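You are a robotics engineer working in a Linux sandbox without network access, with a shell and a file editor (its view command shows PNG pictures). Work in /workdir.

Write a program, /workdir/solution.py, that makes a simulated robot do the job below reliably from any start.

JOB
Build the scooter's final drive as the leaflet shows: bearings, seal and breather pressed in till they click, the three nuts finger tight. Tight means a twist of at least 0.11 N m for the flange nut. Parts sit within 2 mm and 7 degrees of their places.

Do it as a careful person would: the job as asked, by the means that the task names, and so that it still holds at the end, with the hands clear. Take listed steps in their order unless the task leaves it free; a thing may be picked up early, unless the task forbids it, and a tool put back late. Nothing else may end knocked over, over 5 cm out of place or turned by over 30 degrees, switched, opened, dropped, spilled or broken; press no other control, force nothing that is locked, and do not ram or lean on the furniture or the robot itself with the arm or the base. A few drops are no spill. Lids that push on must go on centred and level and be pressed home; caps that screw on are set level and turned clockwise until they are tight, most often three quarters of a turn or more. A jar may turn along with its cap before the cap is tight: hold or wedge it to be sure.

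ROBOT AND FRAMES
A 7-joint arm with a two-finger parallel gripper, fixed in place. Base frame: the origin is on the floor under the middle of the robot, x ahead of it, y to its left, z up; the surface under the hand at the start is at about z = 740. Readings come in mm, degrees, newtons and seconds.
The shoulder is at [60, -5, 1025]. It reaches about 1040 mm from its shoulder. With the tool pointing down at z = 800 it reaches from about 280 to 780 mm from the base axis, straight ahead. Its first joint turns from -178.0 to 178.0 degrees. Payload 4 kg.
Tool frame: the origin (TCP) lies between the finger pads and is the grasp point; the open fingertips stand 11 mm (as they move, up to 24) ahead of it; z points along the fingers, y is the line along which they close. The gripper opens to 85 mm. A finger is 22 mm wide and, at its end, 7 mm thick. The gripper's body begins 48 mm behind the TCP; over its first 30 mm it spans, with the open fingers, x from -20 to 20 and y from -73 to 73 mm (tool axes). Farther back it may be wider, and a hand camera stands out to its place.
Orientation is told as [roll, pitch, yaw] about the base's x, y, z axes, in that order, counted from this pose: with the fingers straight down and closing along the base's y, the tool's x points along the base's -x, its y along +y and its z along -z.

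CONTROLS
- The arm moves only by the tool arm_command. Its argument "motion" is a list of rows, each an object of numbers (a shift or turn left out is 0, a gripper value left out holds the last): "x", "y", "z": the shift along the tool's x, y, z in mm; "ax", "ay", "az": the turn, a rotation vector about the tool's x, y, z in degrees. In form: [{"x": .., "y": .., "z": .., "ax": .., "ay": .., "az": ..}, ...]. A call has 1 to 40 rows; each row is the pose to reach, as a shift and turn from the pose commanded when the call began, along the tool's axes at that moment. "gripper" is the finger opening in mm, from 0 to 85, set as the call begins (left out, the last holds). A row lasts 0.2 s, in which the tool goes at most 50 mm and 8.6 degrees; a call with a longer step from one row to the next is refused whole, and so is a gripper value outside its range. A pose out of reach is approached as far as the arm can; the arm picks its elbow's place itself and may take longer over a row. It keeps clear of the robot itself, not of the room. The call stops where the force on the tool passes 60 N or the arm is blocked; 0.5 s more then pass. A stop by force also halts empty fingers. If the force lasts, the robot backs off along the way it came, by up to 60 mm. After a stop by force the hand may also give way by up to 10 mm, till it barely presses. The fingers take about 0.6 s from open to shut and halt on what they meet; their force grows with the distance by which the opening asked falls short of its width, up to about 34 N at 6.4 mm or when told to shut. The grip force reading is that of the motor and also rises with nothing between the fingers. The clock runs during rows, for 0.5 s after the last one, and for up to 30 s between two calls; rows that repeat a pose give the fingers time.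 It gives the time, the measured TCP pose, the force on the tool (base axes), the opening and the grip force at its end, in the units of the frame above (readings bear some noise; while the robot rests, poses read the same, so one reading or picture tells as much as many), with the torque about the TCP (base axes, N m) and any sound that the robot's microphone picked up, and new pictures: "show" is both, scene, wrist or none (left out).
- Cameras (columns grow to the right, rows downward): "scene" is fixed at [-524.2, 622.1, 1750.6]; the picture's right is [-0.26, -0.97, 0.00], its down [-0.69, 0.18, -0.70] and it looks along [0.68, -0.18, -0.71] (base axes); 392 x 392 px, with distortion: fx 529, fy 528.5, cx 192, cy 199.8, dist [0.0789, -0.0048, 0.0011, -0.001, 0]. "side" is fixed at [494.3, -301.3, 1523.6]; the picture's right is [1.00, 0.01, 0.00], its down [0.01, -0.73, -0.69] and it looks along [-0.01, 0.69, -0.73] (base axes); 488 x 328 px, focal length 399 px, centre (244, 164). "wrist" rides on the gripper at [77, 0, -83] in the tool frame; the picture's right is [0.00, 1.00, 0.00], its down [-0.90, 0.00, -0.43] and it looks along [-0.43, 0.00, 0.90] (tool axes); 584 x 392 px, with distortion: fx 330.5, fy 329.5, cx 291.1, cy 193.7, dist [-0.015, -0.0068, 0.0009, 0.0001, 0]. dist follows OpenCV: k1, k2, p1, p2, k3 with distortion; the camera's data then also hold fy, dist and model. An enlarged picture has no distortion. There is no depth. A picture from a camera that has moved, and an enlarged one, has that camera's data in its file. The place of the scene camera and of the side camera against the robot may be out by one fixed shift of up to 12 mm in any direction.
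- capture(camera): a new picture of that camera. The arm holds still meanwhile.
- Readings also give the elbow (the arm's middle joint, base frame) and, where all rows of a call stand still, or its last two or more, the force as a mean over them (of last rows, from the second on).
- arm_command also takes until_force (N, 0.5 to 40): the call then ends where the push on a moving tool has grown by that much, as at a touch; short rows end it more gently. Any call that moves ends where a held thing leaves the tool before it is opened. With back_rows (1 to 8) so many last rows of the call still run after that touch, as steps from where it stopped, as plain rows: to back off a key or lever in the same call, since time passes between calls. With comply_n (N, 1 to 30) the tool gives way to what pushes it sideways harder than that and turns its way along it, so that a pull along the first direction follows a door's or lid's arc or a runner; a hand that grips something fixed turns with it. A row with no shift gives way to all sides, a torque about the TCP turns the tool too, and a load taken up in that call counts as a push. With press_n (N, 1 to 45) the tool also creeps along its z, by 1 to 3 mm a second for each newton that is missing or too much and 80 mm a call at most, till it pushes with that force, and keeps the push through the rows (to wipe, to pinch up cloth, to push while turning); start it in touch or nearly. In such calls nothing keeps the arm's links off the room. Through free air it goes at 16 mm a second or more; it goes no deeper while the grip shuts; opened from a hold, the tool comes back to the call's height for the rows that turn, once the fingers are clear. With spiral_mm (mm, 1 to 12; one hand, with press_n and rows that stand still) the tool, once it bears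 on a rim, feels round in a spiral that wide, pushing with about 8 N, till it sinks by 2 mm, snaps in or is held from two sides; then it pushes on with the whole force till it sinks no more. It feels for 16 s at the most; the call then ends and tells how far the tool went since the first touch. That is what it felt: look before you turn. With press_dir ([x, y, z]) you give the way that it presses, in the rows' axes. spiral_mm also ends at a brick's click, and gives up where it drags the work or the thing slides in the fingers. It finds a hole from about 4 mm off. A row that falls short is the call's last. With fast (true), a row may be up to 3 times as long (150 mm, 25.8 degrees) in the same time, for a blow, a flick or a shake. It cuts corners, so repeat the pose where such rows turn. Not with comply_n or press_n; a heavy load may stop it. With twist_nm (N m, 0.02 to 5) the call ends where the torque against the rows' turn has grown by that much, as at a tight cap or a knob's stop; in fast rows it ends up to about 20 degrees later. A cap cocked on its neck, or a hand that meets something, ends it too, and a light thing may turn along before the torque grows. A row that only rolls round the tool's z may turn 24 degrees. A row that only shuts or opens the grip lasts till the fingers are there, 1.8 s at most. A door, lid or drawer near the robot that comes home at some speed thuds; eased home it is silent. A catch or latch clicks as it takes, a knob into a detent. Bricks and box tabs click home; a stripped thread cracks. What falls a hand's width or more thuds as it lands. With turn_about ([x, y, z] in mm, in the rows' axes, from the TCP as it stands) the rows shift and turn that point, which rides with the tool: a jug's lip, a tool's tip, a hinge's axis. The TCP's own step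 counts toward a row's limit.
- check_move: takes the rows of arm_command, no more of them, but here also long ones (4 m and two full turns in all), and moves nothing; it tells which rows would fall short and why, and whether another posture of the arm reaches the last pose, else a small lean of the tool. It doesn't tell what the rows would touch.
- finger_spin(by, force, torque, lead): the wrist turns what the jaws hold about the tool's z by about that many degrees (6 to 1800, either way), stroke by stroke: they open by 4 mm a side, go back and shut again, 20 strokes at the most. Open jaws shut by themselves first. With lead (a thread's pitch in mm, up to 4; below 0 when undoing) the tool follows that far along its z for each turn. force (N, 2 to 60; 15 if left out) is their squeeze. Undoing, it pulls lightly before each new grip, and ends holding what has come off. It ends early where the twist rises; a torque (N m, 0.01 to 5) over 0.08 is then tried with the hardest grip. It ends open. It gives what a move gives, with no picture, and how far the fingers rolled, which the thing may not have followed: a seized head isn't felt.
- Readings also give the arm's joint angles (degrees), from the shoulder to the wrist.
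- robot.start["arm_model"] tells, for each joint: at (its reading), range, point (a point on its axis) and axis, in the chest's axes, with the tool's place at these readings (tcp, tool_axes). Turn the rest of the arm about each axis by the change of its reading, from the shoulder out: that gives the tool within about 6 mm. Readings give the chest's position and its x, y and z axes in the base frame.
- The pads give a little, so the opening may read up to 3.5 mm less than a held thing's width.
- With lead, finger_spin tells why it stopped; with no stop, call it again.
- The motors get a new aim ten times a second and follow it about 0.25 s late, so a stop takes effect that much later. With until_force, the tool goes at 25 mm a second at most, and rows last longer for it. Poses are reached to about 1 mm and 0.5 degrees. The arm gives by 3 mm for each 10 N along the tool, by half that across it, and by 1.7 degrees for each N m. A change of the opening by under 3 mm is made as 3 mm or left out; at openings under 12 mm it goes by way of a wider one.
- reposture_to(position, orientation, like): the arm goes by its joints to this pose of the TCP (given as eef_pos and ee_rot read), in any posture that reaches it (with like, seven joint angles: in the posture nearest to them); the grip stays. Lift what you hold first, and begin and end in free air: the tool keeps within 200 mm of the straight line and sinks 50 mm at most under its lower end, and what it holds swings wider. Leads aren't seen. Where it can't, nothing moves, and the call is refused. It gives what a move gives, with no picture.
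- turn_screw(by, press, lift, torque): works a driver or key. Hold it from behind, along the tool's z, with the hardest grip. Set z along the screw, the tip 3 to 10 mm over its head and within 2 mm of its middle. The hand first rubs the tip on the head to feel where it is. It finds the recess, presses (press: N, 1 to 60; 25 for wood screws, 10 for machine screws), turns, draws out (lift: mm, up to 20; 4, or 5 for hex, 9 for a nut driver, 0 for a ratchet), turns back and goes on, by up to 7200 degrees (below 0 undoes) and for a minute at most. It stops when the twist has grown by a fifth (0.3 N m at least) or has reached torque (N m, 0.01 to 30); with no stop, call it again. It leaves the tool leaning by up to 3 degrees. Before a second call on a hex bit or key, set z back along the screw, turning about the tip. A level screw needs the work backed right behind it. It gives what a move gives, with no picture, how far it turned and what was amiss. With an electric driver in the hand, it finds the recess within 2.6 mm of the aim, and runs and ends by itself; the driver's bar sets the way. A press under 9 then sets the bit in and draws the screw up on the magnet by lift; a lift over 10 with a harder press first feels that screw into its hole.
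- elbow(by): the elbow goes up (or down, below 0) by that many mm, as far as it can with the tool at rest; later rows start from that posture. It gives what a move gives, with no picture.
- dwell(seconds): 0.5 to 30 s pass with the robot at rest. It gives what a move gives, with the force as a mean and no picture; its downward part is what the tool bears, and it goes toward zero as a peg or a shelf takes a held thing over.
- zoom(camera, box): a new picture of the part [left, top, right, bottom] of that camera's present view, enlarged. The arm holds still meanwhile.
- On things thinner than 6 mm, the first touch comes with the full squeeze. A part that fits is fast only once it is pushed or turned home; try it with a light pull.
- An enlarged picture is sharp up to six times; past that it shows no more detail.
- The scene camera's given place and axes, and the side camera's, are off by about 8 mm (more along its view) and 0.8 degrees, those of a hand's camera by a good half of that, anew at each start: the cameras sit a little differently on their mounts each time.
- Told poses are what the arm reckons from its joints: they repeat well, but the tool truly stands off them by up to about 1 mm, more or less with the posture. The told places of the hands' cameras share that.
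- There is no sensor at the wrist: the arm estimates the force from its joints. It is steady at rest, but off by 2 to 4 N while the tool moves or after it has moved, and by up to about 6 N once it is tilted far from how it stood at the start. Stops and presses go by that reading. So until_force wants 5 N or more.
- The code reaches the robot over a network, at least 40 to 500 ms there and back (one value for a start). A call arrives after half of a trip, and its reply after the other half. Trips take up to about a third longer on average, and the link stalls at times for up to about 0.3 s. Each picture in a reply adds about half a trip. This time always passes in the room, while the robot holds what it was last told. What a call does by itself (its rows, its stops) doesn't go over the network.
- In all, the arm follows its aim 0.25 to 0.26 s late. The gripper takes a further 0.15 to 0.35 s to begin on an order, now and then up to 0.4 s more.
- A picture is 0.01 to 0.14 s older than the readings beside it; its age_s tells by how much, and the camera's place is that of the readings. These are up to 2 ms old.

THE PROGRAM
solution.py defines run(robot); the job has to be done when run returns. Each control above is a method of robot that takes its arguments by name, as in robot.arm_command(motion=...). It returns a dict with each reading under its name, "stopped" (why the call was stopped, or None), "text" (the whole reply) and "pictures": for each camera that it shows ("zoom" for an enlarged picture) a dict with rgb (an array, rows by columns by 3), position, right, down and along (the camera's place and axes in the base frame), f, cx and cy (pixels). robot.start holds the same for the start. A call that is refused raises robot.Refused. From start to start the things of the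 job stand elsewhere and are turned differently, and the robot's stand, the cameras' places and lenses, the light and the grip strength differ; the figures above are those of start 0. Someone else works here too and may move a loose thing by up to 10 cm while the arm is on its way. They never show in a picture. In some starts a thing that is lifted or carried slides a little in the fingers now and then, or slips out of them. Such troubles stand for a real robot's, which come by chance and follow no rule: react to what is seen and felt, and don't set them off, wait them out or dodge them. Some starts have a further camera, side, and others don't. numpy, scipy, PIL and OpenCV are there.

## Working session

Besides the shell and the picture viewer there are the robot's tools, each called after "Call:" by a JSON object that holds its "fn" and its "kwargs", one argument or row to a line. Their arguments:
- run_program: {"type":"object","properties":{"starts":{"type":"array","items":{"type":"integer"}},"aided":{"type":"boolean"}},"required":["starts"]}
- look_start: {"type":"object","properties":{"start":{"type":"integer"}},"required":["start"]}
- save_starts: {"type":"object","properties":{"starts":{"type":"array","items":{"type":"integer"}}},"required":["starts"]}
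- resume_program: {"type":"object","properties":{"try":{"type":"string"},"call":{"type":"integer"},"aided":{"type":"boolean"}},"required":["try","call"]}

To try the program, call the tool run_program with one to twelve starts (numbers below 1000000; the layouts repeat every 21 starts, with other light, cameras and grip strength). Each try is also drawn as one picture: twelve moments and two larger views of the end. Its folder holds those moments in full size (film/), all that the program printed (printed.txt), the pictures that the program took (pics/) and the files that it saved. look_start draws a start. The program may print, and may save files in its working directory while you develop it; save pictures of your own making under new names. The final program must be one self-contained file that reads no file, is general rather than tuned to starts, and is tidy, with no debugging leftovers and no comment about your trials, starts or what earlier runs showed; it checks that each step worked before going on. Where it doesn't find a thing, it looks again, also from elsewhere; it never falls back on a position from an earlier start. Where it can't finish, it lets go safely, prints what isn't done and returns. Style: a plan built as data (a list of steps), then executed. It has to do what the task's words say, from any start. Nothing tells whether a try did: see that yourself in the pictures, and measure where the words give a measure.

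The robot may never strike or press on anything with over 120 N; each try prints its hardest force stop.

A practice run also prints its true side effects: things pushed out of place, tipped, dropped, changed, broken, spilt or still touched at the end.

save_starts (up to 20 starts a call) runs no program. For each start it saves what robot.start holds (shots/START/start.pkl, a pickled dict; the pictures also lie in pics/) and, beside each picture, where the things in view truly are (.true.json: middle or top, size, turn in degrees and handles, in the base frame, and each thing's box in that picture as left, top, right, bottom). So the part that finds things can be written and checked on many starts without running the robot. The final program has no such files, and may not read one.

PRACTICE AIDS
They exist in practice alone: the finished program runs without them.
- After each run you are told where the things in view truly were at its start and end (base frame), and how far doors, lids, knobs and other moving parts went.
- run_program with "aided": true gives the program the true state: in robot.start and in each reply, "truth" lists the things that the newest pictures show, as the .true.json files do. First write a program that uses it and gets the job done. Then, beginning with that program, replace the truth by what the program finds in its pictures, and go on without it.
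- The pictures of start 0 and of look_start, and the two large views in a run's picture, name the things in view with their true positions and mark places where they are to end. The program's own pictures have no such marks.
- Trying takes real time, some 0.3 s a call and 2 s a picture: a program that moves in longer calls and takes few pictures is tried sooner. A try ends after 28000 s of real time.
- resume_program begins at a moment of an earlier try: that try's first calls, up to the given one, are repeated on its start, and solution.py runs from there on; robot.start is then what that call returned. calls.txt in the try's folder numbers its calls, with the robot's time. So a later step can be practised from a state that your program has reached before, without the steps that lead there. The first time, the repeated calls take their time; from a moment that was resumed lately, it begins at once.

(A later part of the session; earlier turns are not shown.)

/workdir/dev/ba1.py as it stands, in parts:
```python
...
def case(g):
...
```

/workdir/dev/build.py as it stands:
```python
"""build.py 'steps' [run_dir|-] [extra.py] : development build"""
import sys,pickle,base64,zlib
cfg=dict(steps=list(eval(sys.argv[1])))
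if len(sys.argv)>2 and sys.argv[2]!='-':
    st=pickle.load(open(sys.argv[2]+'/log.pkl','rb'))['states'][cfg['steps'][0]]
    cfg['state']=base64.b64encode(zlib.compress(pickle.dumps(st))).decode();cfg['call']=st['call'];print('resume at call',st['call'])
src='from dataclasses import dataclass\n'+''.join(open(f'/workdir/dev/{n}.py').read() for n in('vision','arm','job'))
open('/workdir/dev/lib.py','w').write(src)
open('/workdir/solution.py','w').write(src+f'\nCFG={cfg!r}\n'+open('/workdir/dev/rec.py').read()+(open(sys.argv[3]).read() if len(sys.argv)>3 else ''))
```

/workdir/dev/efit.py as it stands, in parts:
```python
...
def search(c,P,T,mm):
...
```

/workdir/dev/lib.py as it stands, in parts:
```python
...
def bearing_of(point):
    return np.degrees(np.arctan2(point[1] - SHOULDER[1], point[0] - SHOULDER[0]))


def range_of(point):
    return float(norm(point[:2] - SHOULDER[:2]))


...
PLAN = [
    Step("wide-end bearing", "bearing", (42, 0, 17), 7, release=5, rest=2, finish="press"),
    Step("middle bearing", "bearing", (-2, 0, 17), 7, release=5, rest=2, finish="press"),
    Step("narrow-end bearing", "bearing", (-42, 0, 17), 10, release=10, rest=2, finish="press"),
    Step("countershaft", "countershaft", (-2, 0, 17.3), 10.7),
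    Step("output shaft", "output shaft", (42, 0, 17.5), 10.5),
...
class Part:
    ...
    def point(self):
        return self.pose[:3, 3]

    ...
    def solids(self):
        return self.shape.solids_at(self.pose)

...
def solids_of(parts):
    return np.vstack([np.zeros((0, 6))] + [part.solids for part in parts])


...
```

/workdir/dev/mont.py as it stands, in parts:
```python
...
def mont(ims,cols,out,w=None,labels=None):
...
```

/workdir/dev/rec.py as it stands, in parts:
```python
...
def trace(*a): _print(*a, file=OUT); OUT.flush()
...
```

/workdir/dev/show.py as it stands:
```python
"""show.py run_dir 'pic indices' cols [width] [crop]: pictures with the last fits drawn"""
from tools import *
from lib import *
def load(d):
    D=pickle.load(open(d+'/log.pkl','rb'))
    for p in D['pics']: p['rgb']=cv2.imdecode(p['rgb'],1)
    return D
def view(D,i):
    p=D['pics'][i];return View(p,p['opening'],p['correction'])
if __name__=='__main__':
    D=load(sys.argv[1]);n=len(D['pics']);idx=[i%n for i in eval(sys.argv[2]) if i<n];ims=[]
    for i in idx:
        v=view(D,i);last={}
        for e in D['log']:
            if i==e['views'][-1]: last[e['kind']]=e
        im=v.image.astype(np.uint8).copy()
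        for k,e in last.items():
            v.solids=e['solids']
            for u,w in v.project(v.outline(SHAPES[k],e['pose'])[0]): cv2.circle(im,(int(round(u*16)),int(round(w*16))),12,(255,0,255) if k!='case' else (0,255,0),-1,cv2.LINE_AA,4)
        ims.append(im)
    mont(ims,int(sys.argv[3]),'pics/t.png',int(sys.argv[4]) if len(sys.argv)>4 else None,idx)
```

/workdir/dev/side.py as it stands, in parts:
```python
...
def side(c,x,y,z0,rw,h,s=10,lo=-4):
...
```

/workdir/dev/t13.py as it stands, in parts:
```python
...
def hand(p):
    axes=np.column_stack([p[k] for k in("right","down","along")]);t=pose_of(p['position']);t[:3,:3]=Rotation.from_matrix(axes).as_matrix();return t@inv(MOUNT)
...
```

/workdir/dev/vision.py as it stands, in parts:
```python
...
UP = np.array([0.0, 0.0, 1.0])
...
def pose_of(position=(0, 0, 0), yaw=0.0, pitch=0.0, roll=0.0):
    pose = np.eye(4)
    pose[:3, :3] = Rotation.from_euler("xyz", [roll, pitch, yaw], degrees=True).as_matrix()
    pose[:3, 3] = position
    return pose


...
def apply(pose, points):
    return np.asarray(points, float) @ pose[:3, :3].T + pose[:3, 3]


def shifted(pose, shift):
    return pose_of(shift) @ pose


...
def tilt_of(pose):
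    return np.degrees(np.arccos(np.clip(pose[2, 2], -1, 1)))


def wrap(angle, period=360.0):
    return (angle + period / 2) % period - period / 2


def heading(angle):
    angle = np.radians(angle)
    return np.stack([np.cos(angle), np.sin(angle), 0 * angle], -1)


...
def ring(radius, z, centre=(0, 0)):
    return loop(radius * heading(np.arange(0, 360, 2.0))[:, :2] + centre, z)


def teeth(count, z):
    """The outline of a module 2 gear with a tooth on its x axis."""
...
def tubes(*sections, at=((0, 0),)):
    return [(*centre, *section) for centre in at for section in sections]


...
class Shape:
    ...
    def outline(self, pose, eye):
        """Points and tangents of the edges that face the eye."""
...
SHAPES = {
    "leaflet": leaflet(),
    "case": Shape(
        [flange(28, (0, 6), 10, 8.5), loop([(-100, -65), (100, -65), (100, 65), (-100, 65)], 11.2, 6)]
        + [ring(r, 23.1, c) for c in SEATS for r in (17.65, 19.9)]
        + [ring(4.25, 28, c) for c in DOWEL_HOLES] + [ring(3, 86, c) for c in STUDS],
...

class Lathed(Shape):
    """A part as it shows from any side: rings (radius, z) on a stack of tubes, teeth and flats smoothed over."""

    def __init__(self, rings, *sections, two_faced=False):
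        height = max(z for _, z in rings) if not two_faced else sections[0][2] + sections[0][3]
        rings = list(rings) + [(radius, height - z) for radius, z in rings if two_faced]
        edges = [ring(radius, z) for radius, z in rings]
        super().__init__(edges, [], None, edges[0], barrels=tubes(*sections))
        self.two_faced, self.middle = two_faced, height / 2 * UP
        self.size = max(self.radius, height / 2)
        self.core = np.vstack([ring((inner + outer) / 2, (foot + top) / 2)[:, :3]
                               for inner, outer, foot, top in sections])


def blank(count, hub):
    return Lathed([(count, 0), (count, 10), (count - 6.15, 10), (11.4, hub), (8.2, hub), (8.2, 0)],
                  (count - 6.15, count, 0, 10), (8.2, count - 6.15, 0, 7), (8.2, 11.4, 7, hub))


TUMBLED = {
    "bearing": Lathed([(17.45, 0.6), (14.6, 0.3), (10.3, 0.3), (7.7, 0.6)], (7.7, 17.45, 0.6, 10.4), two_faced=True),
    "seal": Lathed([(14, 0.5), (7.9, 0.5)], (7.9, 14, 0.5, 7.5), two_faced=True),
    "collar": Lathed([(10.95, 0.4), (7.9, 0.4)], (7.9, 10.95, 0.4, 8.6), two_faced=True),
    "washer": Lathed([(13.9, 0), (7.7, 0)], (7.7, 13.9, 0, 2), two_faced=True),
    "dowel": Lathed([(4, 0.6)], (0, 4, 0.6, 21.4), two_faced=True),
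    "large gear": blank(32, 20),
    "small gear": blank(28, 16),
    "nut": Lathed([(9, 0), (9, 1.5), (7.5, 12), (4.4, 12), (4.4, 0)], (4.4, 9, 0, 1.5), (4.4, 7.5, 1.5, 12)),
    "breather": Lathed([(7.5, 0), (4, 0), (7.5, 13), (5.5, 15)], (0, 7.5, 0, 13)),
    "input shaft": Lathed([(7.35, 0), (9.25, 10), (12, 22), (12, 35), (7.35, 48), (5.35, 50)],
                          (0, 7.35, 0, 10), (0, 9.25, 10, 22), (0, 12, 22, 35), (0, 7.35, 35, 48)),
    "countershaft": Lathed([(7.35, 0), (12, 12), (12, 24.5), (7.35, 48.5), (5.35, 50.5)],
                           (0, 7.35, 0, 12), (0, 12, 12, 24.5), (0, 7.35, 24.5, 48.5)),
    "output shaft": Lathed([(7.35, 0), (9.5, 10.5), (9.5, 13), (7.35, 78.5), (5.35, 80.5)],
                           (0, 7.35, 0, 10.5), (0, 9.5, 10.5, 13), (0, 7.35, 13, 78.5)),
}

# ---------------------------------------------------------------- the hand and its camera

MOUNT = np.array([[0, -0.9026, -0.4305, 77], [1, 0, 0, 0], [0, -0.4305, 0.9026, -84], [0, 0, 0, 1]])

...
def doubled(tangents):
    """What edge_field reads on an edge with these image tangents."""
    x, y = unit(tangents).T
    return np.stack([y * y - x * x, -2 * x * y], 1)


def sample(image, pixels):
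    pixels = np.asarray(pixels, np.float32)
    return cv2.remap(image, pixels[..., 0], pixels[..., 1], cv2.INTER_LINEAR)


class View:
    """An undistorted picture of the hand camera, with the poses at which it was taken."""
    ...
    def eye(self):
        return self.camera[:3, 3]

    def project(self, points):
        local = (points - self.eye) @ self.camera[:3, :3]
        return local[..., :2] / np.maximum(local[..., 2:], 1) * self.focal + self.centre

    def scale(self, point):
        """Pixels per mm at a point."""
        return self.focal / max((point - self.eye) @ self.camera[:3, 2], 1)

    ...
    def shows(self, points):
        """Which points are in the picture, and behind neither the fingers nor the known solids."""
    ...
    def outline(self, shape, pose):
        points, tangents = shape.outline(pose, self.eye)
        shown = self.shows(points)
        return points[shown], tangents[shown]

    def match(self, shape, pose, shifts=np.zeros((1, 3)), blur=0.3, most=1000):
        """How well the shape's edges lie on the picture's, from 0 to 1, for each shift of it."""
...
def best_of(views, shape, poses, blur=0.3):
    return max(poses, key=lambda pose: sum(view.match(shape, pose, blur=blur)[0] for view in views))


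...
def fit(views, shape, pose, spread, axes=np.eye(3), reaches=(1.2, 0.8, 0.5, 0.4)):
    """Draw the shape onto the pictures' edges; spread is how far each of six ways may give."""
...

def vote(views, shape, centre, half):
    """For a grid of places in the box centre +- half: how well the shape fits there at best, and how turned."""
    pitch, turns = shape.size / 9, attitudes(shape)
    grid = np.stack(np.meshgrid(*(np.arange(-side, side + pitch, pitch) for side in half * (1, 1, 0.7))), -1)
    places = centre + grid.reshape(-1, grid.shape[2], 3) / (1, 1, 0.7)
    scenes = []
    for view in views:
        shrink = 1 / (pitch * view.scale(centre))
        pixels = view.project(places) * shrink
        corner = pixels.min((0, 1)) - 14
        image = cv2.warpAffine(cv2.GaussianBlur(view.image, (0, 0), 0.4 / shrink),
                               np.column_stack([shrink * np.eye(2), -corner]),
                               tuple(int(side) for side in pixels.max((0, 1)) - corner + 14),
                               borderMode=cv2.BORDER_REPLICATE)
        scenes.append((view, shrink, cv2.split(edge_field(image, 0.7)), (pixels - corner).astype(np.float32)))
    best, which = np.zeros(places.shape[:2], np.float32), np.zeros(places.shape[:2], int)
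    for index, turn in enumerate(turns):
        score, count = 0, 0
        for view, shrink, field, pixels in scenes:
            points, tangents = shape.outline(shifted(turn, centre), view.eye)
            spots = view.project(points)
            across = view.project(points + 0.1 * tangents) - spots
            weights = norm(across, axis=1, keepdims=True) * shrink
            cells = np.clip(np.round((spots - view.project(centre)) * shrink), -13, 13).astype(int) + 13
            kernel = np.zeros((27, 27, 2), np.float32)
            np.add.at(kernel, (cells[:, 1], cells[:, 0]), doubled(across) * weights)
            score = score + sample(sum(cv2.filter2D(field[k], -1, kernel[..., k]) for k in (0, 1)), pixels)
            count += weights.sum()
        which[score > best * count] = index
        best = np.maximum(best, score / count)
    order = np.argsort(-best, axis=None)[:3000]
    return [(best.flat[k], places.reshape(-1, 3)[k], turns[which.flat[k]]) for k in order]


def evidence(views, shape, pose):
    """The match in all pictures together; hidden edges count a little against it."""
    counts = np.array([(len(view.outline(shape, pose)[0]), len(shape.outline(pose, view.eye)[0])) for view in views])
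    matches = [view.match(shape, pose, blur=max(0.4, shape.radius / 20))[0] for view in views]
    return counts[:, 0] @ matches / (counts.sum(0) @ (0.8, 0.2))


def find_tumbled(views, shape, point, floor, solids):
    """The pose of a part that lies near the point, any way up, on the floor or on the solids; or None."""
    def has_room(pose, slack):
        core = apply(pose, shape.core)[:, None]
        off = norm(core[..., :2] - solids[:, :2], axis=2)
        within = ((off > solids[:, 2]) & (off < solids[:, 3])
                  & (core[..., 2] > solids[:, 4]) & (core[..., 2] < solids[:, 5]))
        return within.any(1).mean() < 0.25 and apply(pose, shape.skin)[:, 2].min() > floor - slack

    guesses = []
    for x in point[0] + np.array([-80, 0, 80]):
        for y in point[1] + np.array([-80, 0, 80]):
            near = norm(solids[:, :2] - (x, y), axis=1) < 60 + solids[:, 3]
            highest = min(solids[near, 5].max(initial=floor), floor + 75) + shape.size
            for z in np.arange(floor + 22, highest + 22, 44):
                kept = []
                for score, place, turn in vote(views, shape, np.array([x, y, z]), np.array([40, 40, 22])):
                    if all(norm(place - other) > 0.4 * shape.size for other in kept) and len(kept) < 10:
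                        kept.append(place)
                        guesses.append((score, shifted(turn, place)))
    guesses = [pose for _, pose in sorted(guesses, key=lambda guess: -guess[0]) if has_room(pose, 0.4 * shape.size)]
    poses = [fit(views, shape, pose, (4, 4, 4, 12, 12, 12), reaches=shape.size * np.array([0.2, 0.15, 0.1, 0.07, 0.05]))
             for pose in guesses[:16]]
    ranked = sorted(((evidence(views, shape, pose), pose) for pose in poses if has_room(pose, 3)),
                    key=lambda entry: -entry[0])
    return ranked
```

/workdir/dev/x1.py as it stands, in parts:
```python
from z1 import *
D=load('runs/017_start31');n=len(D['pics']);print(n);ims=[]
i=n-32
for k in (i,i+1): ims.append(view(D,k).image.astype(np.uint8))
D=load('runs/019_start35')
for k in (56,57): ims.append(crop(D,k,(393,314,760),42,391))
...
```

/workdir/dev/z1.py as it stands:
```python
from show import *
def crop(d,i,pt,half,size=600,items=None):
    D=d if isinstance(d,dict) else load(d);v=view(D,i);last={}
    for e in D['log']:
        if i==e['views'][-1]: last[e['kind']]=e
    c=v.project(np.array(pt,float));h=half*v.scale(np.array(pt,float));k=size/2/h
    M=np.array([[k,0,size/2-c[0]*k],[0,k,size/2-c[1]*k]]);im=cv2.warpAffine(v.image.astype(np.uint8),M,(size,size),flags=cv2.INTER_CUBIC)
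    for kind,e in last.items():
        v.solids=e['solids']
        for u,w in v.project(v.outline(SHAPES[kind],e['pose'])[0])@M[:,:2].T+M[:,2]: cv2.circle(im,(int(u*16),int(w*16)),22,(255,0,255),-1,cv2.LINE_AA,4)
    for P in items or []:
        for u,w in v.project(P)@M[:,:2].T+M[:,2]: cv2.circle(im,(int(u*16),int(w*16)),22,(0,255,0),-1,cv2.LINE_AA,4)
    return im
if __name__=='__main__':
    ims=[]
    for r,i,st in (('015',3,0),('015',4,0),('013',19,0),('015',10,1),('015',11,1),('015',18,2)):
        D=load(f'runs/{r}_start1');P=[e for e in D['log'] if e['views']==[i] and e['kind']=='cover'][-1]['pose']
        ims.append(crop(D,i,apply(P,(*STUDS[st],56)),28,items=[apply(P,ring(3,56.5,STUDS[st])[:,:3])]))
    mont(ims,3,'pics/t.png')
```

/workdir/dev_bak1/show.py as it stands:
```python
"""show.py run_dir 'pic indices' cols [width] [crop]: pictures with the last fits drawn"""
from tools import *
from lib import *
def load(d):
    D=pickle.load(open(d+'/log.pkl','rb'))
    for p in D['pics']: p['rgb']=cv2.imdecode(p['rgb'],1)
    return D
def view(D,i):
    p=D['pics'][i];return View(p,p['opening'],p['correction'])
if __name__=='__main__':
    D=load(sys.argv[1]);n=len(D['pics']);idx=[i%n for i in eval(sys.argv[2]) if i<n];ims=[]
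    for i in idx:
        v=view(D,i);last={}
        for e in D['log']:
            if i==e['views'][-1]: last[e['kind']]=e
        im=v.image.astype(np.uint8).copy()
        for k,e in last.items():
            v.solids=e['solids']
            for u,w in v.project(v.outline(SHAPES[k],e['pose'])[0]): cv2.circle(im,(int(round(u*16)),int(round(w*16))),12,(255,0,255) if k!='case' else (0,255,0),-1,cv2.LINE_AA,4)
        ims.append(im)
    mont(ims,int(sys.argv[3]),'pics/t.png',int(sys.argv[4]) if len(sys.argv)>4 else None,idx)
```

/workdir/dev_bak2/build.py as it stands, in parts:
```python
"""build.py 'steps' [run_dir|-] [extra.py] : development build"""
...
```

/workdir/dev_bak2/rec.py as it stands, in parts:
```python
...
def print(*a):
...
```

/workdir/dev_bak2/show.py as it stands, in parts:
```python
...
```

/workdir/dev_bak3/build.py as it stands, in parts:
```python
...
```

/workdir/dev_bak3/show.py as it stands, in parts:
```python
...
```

View /workdir/pics/t.png

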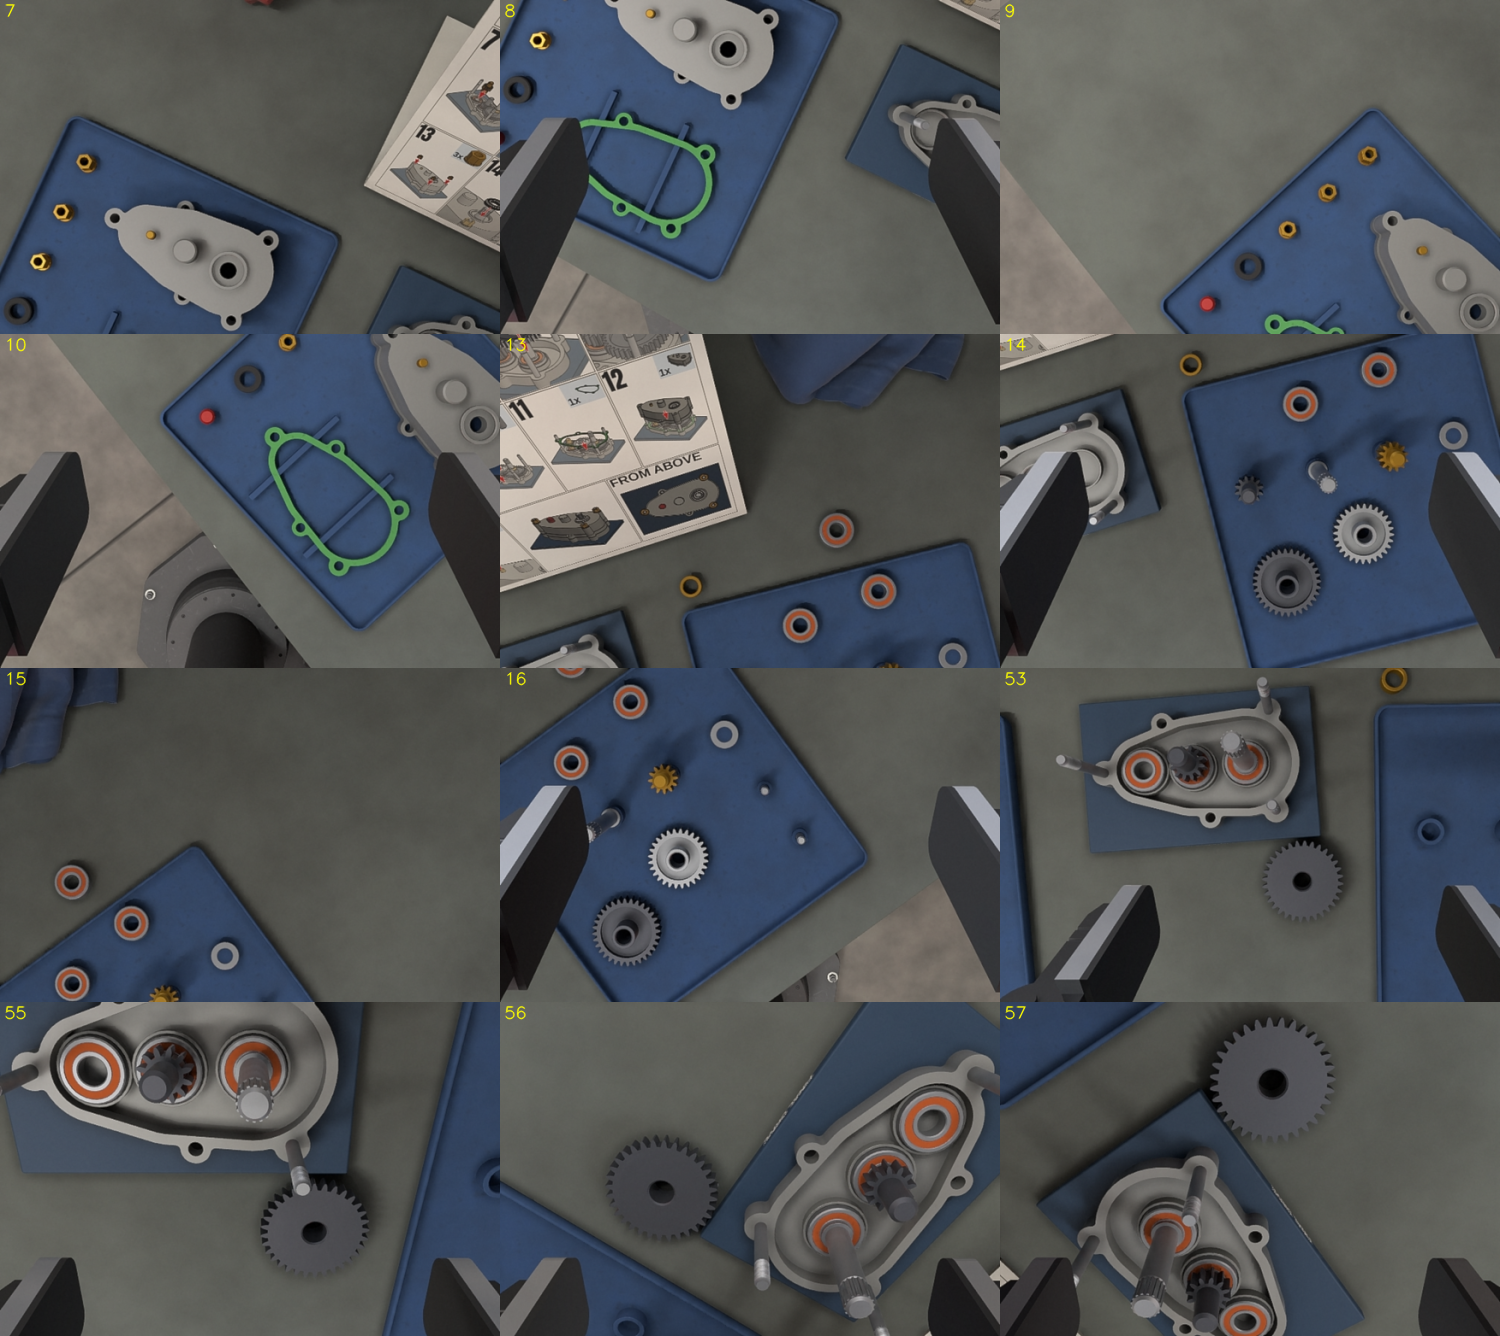

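```bash
cd /workdir && python3 - <<'EOF'
import re
p='dev/vision.py';s=open(p).read()
a=s.index('class Lathed(Shape):');b=s.index('# ---------------------------------------------------------------- the hand and its camera')
s=s[:a]+'''class Lathed(Shape):
    """A round part as it shows from any side: rings (radius, z) on a stack of tubes."""

    def __init__(self, rings, *sections, two_faced=False):
        height = sum(sections[0][2:]) if two_faced else max(z for _, z in rings)
        edges = [ring(*each) for each in rings] + [ring(radius, height - z) for radius, z in rings if two_faced]
        super().__init__(edges, [], None, edges[0], barrels=tubes(*sections))
        self.two_faced, self.middle, self.size = two_faced, height / 2 * UP, max(self.radius, height / 2)
        self.core = np.vstack([ring((inner + outer) / 2, (foot + top) / 2)[:, :3]
                               for inner, outer, foot, top in sections])
        self.rough, self.variants = self, [np.eye(4)]


class Toothed(Lathed):
    """A gear from any side. It is sought as a rough disc, then tried either way up and at several turns."""

    def __init__(self, count, hub):
        super().__init__([(count - 6.15, 10), (11.4, hub - 0.3), (8.65, hub), (7.9, 0)],
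                         (count - 6.15, count + 1.5, 0, 10), (7.9, count - 6.15, 0, 7), (7.9, 11.4, 7, hub - 0.3))
        self.edges = np.vstack([self.edges, teeth(count, 0), teeth(count, 10)])
        self.rough = Lathed([(count, 0), (7.9, 0)], (7.9, count, 0, 10), two_faced=True)
        self.variants = [pose_of(5 * UP, 360 / count * turn / 5, pitch) @ pose_of(-5 * UP)
                         for pitch in (0, 180) for turn in range(5)]


TUMBLED = {
    "bearing": Lathed([(17.45, 0.6), (14.6, 0.3), (10.3, 0.3), (7.7, 0.6)], (7.7, 17.45, 0.6, 10.4), two_faced=True),
    "seal": Lathed([(14, 0.5), (7.9, 0.5)], (7.9, 14, 0.5, 7.5), two_faced=True),
    "collar": Lathed([(10.95, 0.4), (7.9, 0.4)], (7.9, 10.95, 0.4, 8.6), two_faced=True),
    "washer": Lathed([(13.9, 0), (7.7, 0)], (7.7, 13.9, 0, 2), two_faced=True),
    "dowel": Lathed([(4, 0.6)], (0, 4, 0.6, 21.4), two_faced=True),
    "large gear": Toothed(32, 20),
    "small gear": Toothed(28, 16),
    "nut": Lathed([(9, 0), (9, 1.5), (7.5, 12), (4.4, 12), (4.4, 0)], (4.4, 9, 0, 1.5), (4.4, 7.5, 1.5, 12)),
    "breather": Lathed([(7.5, 0), (4, 0), (7.5, 13), (5.5, 15)], (0, 7.5, 0, 13)),
    "input shaft": Lathed([(7.35, 0), (9.25, 10), (12, 22), (12, 35), (7.35, 48), (5.35, 50)],
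                          (0, 7.35, 0, 10), (0, 9.25, 10, 22), (0, 12, 22, 35), (0, 7.35, 35, 48)),
    "countershaft": Lathed([(7.35, 0), (12, 12), (12, 24.5), (7.35, 48.5), (5.35, 50.5)],
                           (0, 7.35, 0, 12), (0, 12, 12, 24.5), (0, 7.35, 24.5, 48.5)),
    "output shaft": Lathed([(7.35, 0), (9.5, 10.5), (9.5, 13), (7.35, 78.5), (5.35, 80.5)],
                           (0, 7.35, 0, 10.5), (0, 9.5, 10.5, 13), (0, 7.35, 13, 78.5)),
}

'''+s[b:]
a=s.index('def evidence(views')
s=s[:a]+'''def evidence(views, shape, pose):
    """The match in all pictures together; hidden edges count a little against it."""
    counts = np.array([(len(view.outline(shape, pose)[0]), len(shape.outline(pose, view.eye)[0])) for view in views])
    matches = [view.match(shape, pose, blur=0.4)[0] for view in views]
    return counts[:, 0] @ matches / (counts.sum(0) @ (0.8, 0.2))


def sharpen(views, shape, pose):
    """The pose close to a rough one in which the shape fits the pictures best."""
    shifts = np.stack(np.meshgrid(*[np.linspace(-0.1, 0.1, 7) * shape.size] * 3), -1).reshape(-1, 3)
    options = []
    for variant in shape.variants:
        scores = sum(view.match(shape, pose @ variant, shifts, shape.size / 40, 200) for view in views)
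        options.append((scores.max(), shifted(pose @ variant, shifts[scores.argmax()])))
    options.sort(key=lambda option: -option[0])
    return best_of(views, shape, [fit(views, shape, start, (4, 4, 4, 12, 12, 12), reaches=(2, 1.5, 1, 0.7, 0.5))
                                  for _, start in options[:4]], 0.4)


def is_plausible(views, shape, pose, floor, solids):
    """Whether a part could lie so: over the floor, outside the solids, and not where the pictures show blue."""
    core = apply(pose, shape.core)
    off = norm(core[:, None, :2] - solids[:, :2], axis=2)
    within = (off > solids[:, 2]) & (off < solids[:, 3]) & (core[:, 2:] > solids[:, 4]) & (core[:, 2:] < solids[:, 5])
    if within.any(1).mean() > 0.25 or apply(pose, shape.skin)[:, 2].min() < floor - 0.3 * shape.size:
        return False
    colours = np.vstack([sample(view.smooth, view.project(core)[None])[0][view.shows(core)] for view in views])
    return len(colours) > len(core) and np.mean(colours[:, 2] > 1.3 * colours[:, 0] + 5) < 0.25


def find_tumbled(views, shape, point, floor, solids):
    """The likeliest poses of a part that lies near the point, any way up, on the floor or on the solids."""
    rough, guesses, kept = shape.rough, [], []
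    for x in point[0] + np.array([-80, 0, 80]):
        for y in point[1] + np.array([-80, 0, 80]):
            near = norm(solids[:, :2] - (x, y), axis=1) < 60 + solids[:, 3]
            highest = min(solids[near, 5].max(initial=floor), floor + 75) + shape.size
            for z in np.arange(floor + 22, highest + 22, 44):
                guesses += vote(views, rough, np.array([x, y, z]), np.array([40, 40, 22]))
    for _, pose in sorted(guesses, key=lambda guess: -guess[0]):
        if len(kept) < 40 and is_plausible(views, rough, pose, floor, solids):
            kept.append(fit(views, rough, pose, (4, 4, 4, 12, 12, 12), reaches=rough.size * np.array([0.2, 0.14, 0.1])))
    kept.sort(key=lambda pose: -sum(view.match(rough, pose, blur=rough.size / 20)[0] for view in views))
    poses = [sharpen(views, shape, pose) for pose in kept[:12]]
    return sorted((pose for pose in poses if is_plausible(views, shape, pose, floor, solids)),
                  key=lambda pose: -evidence(views, shape, pose))


def levelled(shape, pose):
    """The same attitude, told with the y axis level and a two-faced part the right way up."""
    x, y, z = pose[:3, 2] * (np.copysign(1, pose[2, 2]) if shape.two_faced else 1)
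    angles = np.degrees([np.arctan2(y, x), np.arctan2(np.hypot(x, y), z)])
    return pose_of(apply(pose, shape.middle), *angles) @ pose_of(-shape.middle)
'''
s=s.replace('''    order = np.argsort(-best, axis=None)[:3000]
    return [(best.flat[k], places.reshape(-1, 3)[k], turns[which.flat[k]]) for k in order]
''','''    best, which, places, found = best.ravel(), which.ravel(), places.reshape(-1, 3), []
    for _ in range(15):
        top = best.argmax()
        found.append((best[top], shifted(turns[which[top]], places[top])))
        best[norm(places - places[top], axis=1) < 0.4 * shape.size] = 0
    return found
''').replace('''"""For a grid of places in the box centre +- half: how well the shape fits there at best, and how turned."""''','''"""Scores and poses of the best coarse matches of the shape, turned any way, in the box centre +- half."""''')
open(p,'w').write(s)
EOF
python3 dev/build.py "range(0,19)"
cat > dev/t19.py <<'EOF'
"""offline test of the tumbled search"""
from z1 import *
import time
def case_of(d,k,idx,show=True):
    D=load(d) if isinstance(d,str) else d;st=D['states'][k];case=st['d']['case'];kind=PLAN[k].kind
    V=[view(D,i) for i in idx]
    known=[Part('case',case)]+[Part(a,case@b) for a,b in st['built'].values()]
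    loose=[Part(a,b) for a,b in st['loose']];mine=[p for p in loose if p.kind==kind]
    loose.remove(max(mine,key=lambda p:range_of(p.point)));sol=solids_of(known+loose)
    for v in V:v.solids=sol
    pt=(V[0].hand[:3,3]+V[1].hand[:3,3])/2;pt=pt+25*heading(bearing_of(pt));t=time.time()
    sh=TUMBLED[kind];R=find_tumbled(V,sh,pt,case[2,3],sol)
    print(kind,'%.0fs'%(time.time()-t),[(round(float(evidence(V,sh,P)),2),apply(P,sh.middle).round().astype(int).tolist(),round(tilt_of(levelled(sh,P)))) for P in R[:7]])
    D2=dict(D,log=[])
    return [crop(D2,i,apply(R[0],sh.middle),sh.size*1.8,250,[v.outline(sh,R[0])[0]]) for i,v in zip(idx,V)] if R else []
if __name__=='__main__':
    ims=case_of('runs/019_start35',5,range(53,58))
    import re
    for s,k in ((34,17),(36,1),(34,6)):
        t=open(f'runs/019_start{s}/trace.txt').read();t=t[t.index(f'=== step {k} '):];n=int(re.search(r'# seek (\d+)',t)[1])
        ims+=case_of(f'runs/019_start{s}',k,range(n-5,n))
    ims+=case_of('runs/017_start31',17,[141,142])
    mont(ims,5,'pics/t.png')
EOF
python3 dev/t19.py
```

```text
large gear 22s [(0.37, [328, 408, 772], 90), (0.33, [397, 399, 791], 86), (0.3, [348, 452, 796], 90), (0.3, [348, 453, 786], 92), (0.3, [368, 435, 782], 86), (0.29, [350, 449, 802], 90), (0.28, [349, 449, 810], 89)]
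seal 12s [(0.85, [246, 517, 749], 2), (0.85, [246, 517, 749], 2), (0.49, [411, 510, 763], 65), (0.44, [391, 497, 763], 65), (0.42, [384, 491, 762], 64), (0.4, [364, 473, 756], 64), (0.37, [405, 506, 758], 72)]
bearing 12s [(0.97, [681, 231, 750], 0), (0.97, [681, 231, 750], 0), (0.91, [681, 231, 754], 6), (0.8, [684, 229, 751], 35), (0.8, [681, 232, 761], 10), (0.43, [764, 356, 761], 30), (0.27, [760, 357, 770], 59)]
collar 14s [(0.34, [730, 374, 753], 84), (0.33, [742, 363, 754], 79), (0.32, [734, 373, 750], 78), (0.32, [714, 371, 760], 73), (0.32, [743, 364, 753], 80), (0.32, [709, 376, 759], 73), (0.31, [738, 368, 750], 78)]
seal 11s [(0.64, [479, 317, 754], 62), (0.6, [416, 427, 843], 85), (0.58, [387, 406, 837], 8), (0.57, [377, 371, 825], 81), (0.57, [336, 504, 760], 83), (0.57, [370, 379, 825], 81), (0.55, [386, 405, 834], 11)]
```

View /workdir/pics/t.png

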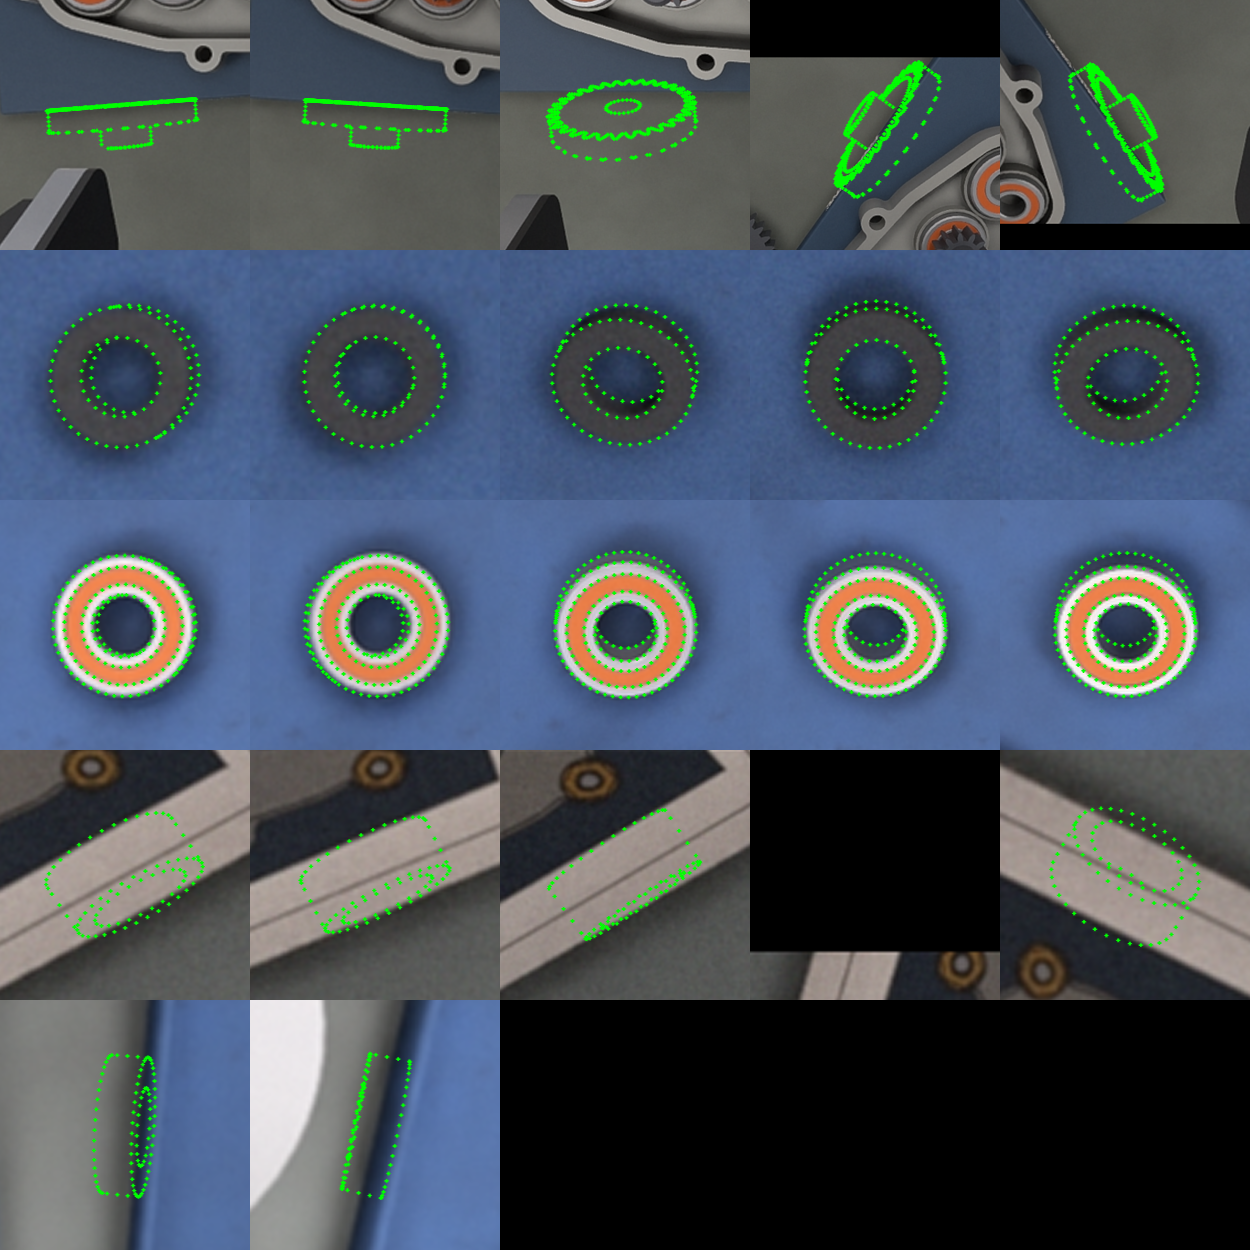

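```bash
cd /workdir && python3 - <<'EOF'
p='dev/vision.py';s=open(p).read()
s=s.replace('''def vote(views, shape, centre, half):''','''def balanced(view, points, tangents):
    """What edge_field should read along an outline, weighted so that no one direction outweighs the rest."""
    steps = view.project(points + 0.1 * tangents) - view.project(points)
    wanted, lengths = doubled(steps), norm(steps, axis=1)
    weights = lengths / (np.maximum(wanted @ wanted.T, 0) ** 2 @ lengths + 1e-9)
    return wanted * (weights / max(weights.sum(), 1e-9))[:, None]


def vote(views, shape, centre, half):''')
s=s.replace('''        score, count = 0, 0
        for view, shrink, field, pixels in scenes:
            points, tangents = shape.outline(shifted(turn, centre), view.eye)
            spots = view.project(points)
            across = view.project(points + 0.1 * tangents) - spots
            weights = norm(across, axis=1, keepdims=True) * shrink
            cells = np.clip(np.round((spots - view.project(centre)) * shrink), -13, 13).astype(int) + 13
            kernel = np.zeros((27, 27, 2), np.float32)
            np.add.at(kernel, (cells[:, 1], cells[:, 0]), doubled(across) * weights)
            score = score + sample(sum(cv2.filter2D(field[k], -1, kernel[..., k]) for k in (0, 1)), pixels)
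            count += weights.sum()
        which[score > best * count] = index
        best = np.maximum(best, score / count)
''','''        score = 0
        for view, shrink, field, pixels in scenes:
            points, tangents = shape.outline(shifted(turn, centre), view.eye)
            cells = np.clip(np.round((view.project(points) - view.project(centre)) * shrink), -13, 13).astype(int) + 13
            kernel = np.zeros((27, 27, 2), np.float32)
            np.add.at(kernel, (cells[:, 1], cells[:, 0]), balanced(view, points, tangents) / len(views))
            score = score + sample(sum(cv2.filter2D(field[k], -1, kernel[..., k]) for k in (0, 1)), pixels)
        which[score > best] = index
        best = np.maximum(best, score)
''')
s=s.replace('''def evidence(views, shape, pose):
    """The match in all pictures together; hidden edges count a little against it."""
    counts = np.array([(len(view.outline(shape, pose)[0]), len(shape.outline(pose, view.eye)[0])) for view in views])
    matches = [view.match(shape, pose, blur=0.4)[0] for view in views]
    return counts[:, 0] @ matches / (counts.sum(0) @ (0.8, 0.2))
''','''def evidence(views, shape, pose, blur=0.4):
    """The balanced match in all pictures together; hidden edges count a little against it."""
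    score = shown = 0.0
    for view in views:
        points, tangents = shape.outline(pose, view.eye)
        wanted = balanced(view, points, tangents) * view.shows(points)[:, None]
        score += (sample(view.field(blur * view.scale(pose[:3, 3])), view.project(points)[None])[0] * wanted).sum()
        shown += norm(wanted, axis=1).sum()
    return score / (0.75 * shown + 0.25 * len(views))
''')
s=s.replace("kept.sort(key=lambda pose: -sum(view.match(rough, pose, blur=rough.size / 20)[0] for view in views))","kept.sort(key=lambda pose: -evidence(views, rough, pose, rough.size / 20))")
open(p,'w').write(s)
EOF
python3 dev/build.py "range(0,19)"; python3 dev/t19.py
cat > dev/t20.py <<'EOF'
from z1 import *
D=load('runs/019_start35');V=[view(D,i) for i in range(53,58)];sh=TUMBLED['large gear'];r=sh.rough
case=D['states'][5]['d']['case']
# bore in pic 55 at (314,230)/500*584
v=V[2];px=np.array([314,231])*584/500;ray=v.camera[:3,:3]@np.array([*(px-v.centre)/v.focal,1]);P=v.eye+ray*(760-v.eye[2])/ray[2];print(P)
G=vote(V,r,P-(0,0,0),np.array([40,40,22]))
for q,p in G[:5]:
    f=fit(V,r,p,(4,4,4,12,12,12),reaches=r.size*np.array([.2,.14,.1]))
    a,b=sharpen(V,sh,p),sharpen(V,sh,f)
    print(round(q,2),apply(p,r.middle),round(tilt_of(p)),'fit',apply(f,r.middle),round(tilt_of(f)),round(evidence(V,r,p,1.6),2),round(evidence(V,r,f,1.6),2),'|',[(round(evidence(V,sh,x),2),apply(x,r.middle).round(1),round(tilt_of(x))) for x in(a,b)])
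EOF
python3 dev/t20.py
```

```text
large gear 25s [(0.28, [393, 312, 760], 165), (0.25, [394, 316, 752], 166), (0.16, [393, 316, 761], 164), (0.04, [429, 405, 786], 39), (0.04, [427, 419, 778], 71), (0.04, [373, 464, 782], 29), (0.03, [439, 415, 779], 58)]
seal 14s [(0.85, [246, 517, 749], 2), (0.85, [246, 517, 749], 2), (0.21, [420, 472, 824], 21), (0.2, [416, 474, 832], 54), (0.19, [413, 474, 822], 49), (0.18, [408, 473, 810], 89), (0.16, [417, 471, 832], 19)]
bearing 12s [(0.97, [681, 231, 750], 0), (0.97, [681, 231, 750], 0), (0.91, [681, 231, 754], 6), (0.81, [684, 229, 751], 35), (0.8, [681, 232, 761], 10), (0.75, [614, 294, 758], 11), (0.42, [764, 356, 761], 30)]
collar 13s [(0.39, [759, 356, 752], 89), (0.39, [759, 356, 752], 89), (0.38, [758, 357, 751], 85), (0.27, [757, 354, 760], 85), (0.22, [744, 365, 753], 67), (0.22, [742, 363, 753], 79), (0.18, [750, 372, 768], 52)]
seal 10s [(0.71, [419, 383, 824], 22), (0.63, [418, 384, 831], 40), (0.58, [387, 406, 837], 8), (0.57, [387, 407, 839], 8), (0.54, [386, 405, 834], 11), (0.54, [421, 382, 834], 29), (0.51, [421, 382, 831], 31)]
[392.21 313.34 760.  ]
0.57 [391.32 312.45 758.32] 18 fit [392.18 313.09 757.25] 13 0.39 0.28 | [(np.float64(0.63), array([392.8, 314.1, 757.1]), 180), (np.float64(0.62), array([392.8, 314.1, 757.1]), 180)]
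0.5 [391.32 312.45 743.08] 18 fit [392.34 314.33 754.51] 12 0.34 0.28 | [(np.float64(0.25), array([393.8, 316.5, 749.3]), 163), (np.float64(0.62), array([392.8, 314.1, 757.1]), 180)]
0.49 [391.32 316.01 773.56] 0 fit [392.68 314.73 763.95] 2 0.38 0.22 | [(np.float64(0.09), array([393.4, 314.9, 769. ]), 180), (np.float64(0.63), array([392.8, 314.1, 757.1]), 180)]
0.38 [401.98 305.34 738.  ] 36 fit [401.34 306.02 738.46] 33 0.29 0.29 | [(np.float64(0.06), array([398.6, 306.3, 739.1]), 144), (np.float64(0.12), array([398.2, 308.2, 741.1]), 34)]
0.33 [384.21 301.78 738.  ] 36 fit [387.21 302.79 739.26] 44 0.28 0.24 | [(np.float64(0.12), array([387.6, 305.3, 739.1]), 39), (np.float64(0.13), array([385.8, 304.7, 738.4]), 44)]
```

```bash
cd /workdir && python3 - <<'EOF'
p='dev/vision.py';s=open(p).read()
a=s.index('def find_tumbled');b=s.index('def levelled')
s=s[:a]+'''def find_tumbled(views, shape, point, floor, solids):
    """The likeliest poses of a part that lies near the point, any way up, on the floor or on the solids."""
    guesses = []
    for x in point[0] + np.array([-80, 0, 80]):
        for y in point[1] + np.array([-80, 0, 80]):
            near = norm(solids[:, :2] - (x, y), axis=1) < 60 + solids[:, 3]
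            highest = min(solids[near, 5].max(initial=floor), floor + 75) + shape.size
            for z in np.arange(floor + 22, highest + 22, 44):
                guesses += vote(views, shape.rough, np.array([x, y, z]), np.array([40, 40, 22]))
    poses = [pose for _, pose in sorted(guesses, key=lambda guess: -guess[0])
             if is_plausible(views, shape.rough, pose, floor, solids)]
    for count in (20, 6, 4):
        poses = [sharpen(views, shape, pose) for pose in poses[:count]]
        poses = sorted((pose for pose in poses if is_plausible(views, shape, pose, floor, solids)),
                       key=lambda pose: -evidence(views, shape, pose))
    return poses


'''+s[b:]
s=s.replace("def evidence(views, shape, pose, blur=0.4):","def evidence(views, shape, pose):").replace("view.field(blur * view.scale(pose[:3, 3])), view.project(points)[None]","view.field(0.4 * view.scale(pose[:3, 3])), view.project(points)[None]")
open(p,'w').write(s)
EOF
python3 dev/build.py "range(0,19)"; python3 dev/t19.py
```

```text
large gear 40s [(0.63, [393, 314, 752], 180), (0.12, [366, 469, 776], 36), (0.1, [396, 319, 755], 38), (0.1, [394, 315, 764], 178)]
seal 14s [(0.85, [246, 517, 749], 2), (0.85, [246, 517, 749], 2), (0.25, [416, 471, 826], 22), (0.21, [420, 473, 825], 28)]
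bearing 13s [(0.97, [681, 231, 750], 0), (0.97, [681, 231, 750], 0), (0.97, [681, 231, 750], 0), (0.97, [681, 231, 750], 0)]
collar 14s [(0.39, [759, 356, 752], 89), (0.26, [757, 355, 759], 85), (0.24, [757, 354, 761], 84), (0.14, [739, 357, 760], 73)]
seal 11s [(0.71, [419, 383, 824], 21), (0.71, [419, 383, 824], 21), (0.57, [387, 406, 836], 6), (0.56, [387, 407, 842], 13)]
```

View /workdir/pics/t.png

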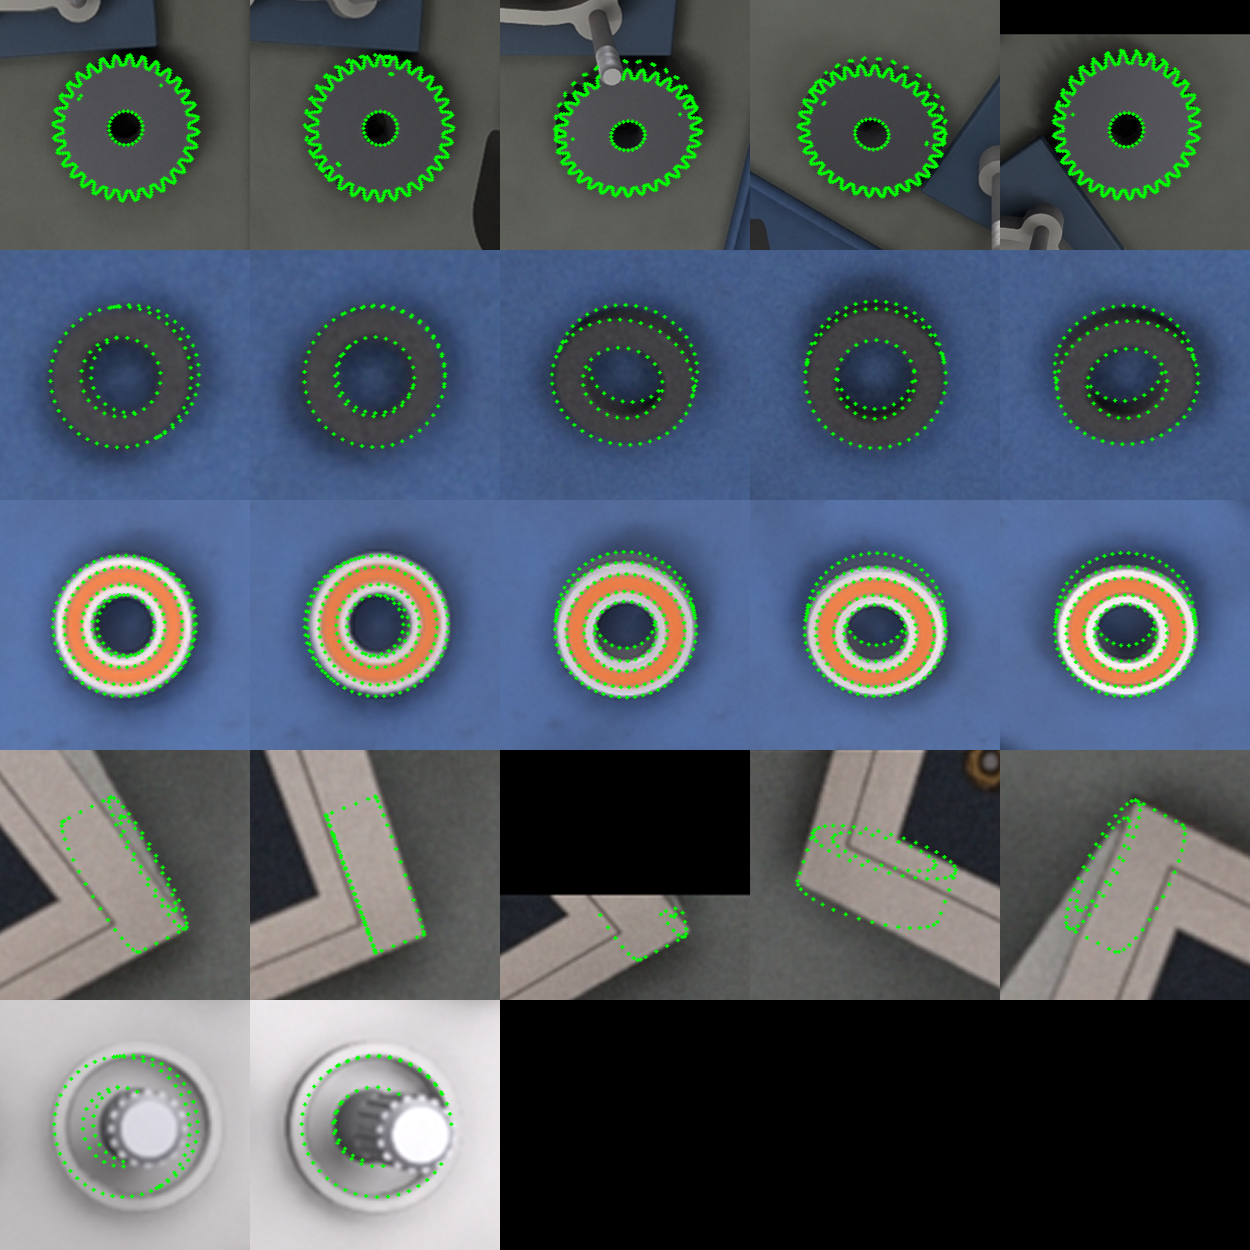

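```bash
cd /workdir && cat > dev/t21.py <<'EOF'
from show import *
import colorsys,os,collections
S=collections.defaultdict(list)
for d in sorted(glob.glob('runs/01[679]_*')):
    if not os.path.exists(d+'/log.pkl'): continue
    try: D=pickle.load(open(d+'/log.pkl','rb'))
    except Exception as e: continue
    seen=set()
    for e in D['log']:
        k=e['kind'];i=e['views'][-1]
        if k not in('seal','large gear','small gear','collar','bearing','cover','washer','nut') or (k,i) in seen: continue
        seen.add((k,i));p=dict(D['pics'][i]);p['rgb']=cv2.imdecode(p['rgb'],1);v=View(p,p['opening'],p['correction']);v.solids=e['solids'];sh=SHAPES[k]
        if v.match(sh,e['pose'])[0]<0.6*sh.usual: continue
        P=apply(e['pose'],sh.patch);P=P[v.shows(P)]
        if len(P)<5: continue
        c=np.median(sample(v.smooth,v.project(P)[None])[0],0);h,s,val=colorsys.rgb_to_hsv(*c);S[k].append((wrap(360*h),s*100,val))
for k,a in S.items():
    a=np.array(a);print(k,len(a),*[np.percentile(a[:,j],[0,5,50,95,100]).round().astype(int).tolist() for j in range(3)])
EOF
python3 dev/t21.py
```

```text
nut 337 [36, 37, 40, 42, 47] [55, 67, 74, 81, 89] [41, 75, 152, 232, 255]
cover 370 [-143, -138, -37, 83, 134] [0, 1, 3, 14, 18] [77, 108, 176, 220, 250]
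bearing 356 [17, 18, 19, 22, 39] [26, 69, 73, 77, 81] [97, 133, 206, 254, 255]
large gear 98 [-141, -137, -126, -58, 20] [3, 4, 11, 17, 18] [57, 79, 108, 145, 166]
collar 96 [36, 38, 40, 42, 43] [66, 69, 75, 80, 81] [81, 102, 157, 225, 246]
small gear 96 [-163, -141, -125, 33, 179] [1, 2, 6, 10, 11] [108, 134, 177, 219, 253]
washer 90 [-156, -142, -117, 29, 34] [1, 2, 5, 11, 12] [101, 119, 178, 226, 235]
seal 89 [-151, -133, -89, 33, 38] [1, 3, 6, 14, 19] [37, 43, 64, 101, 124]
```

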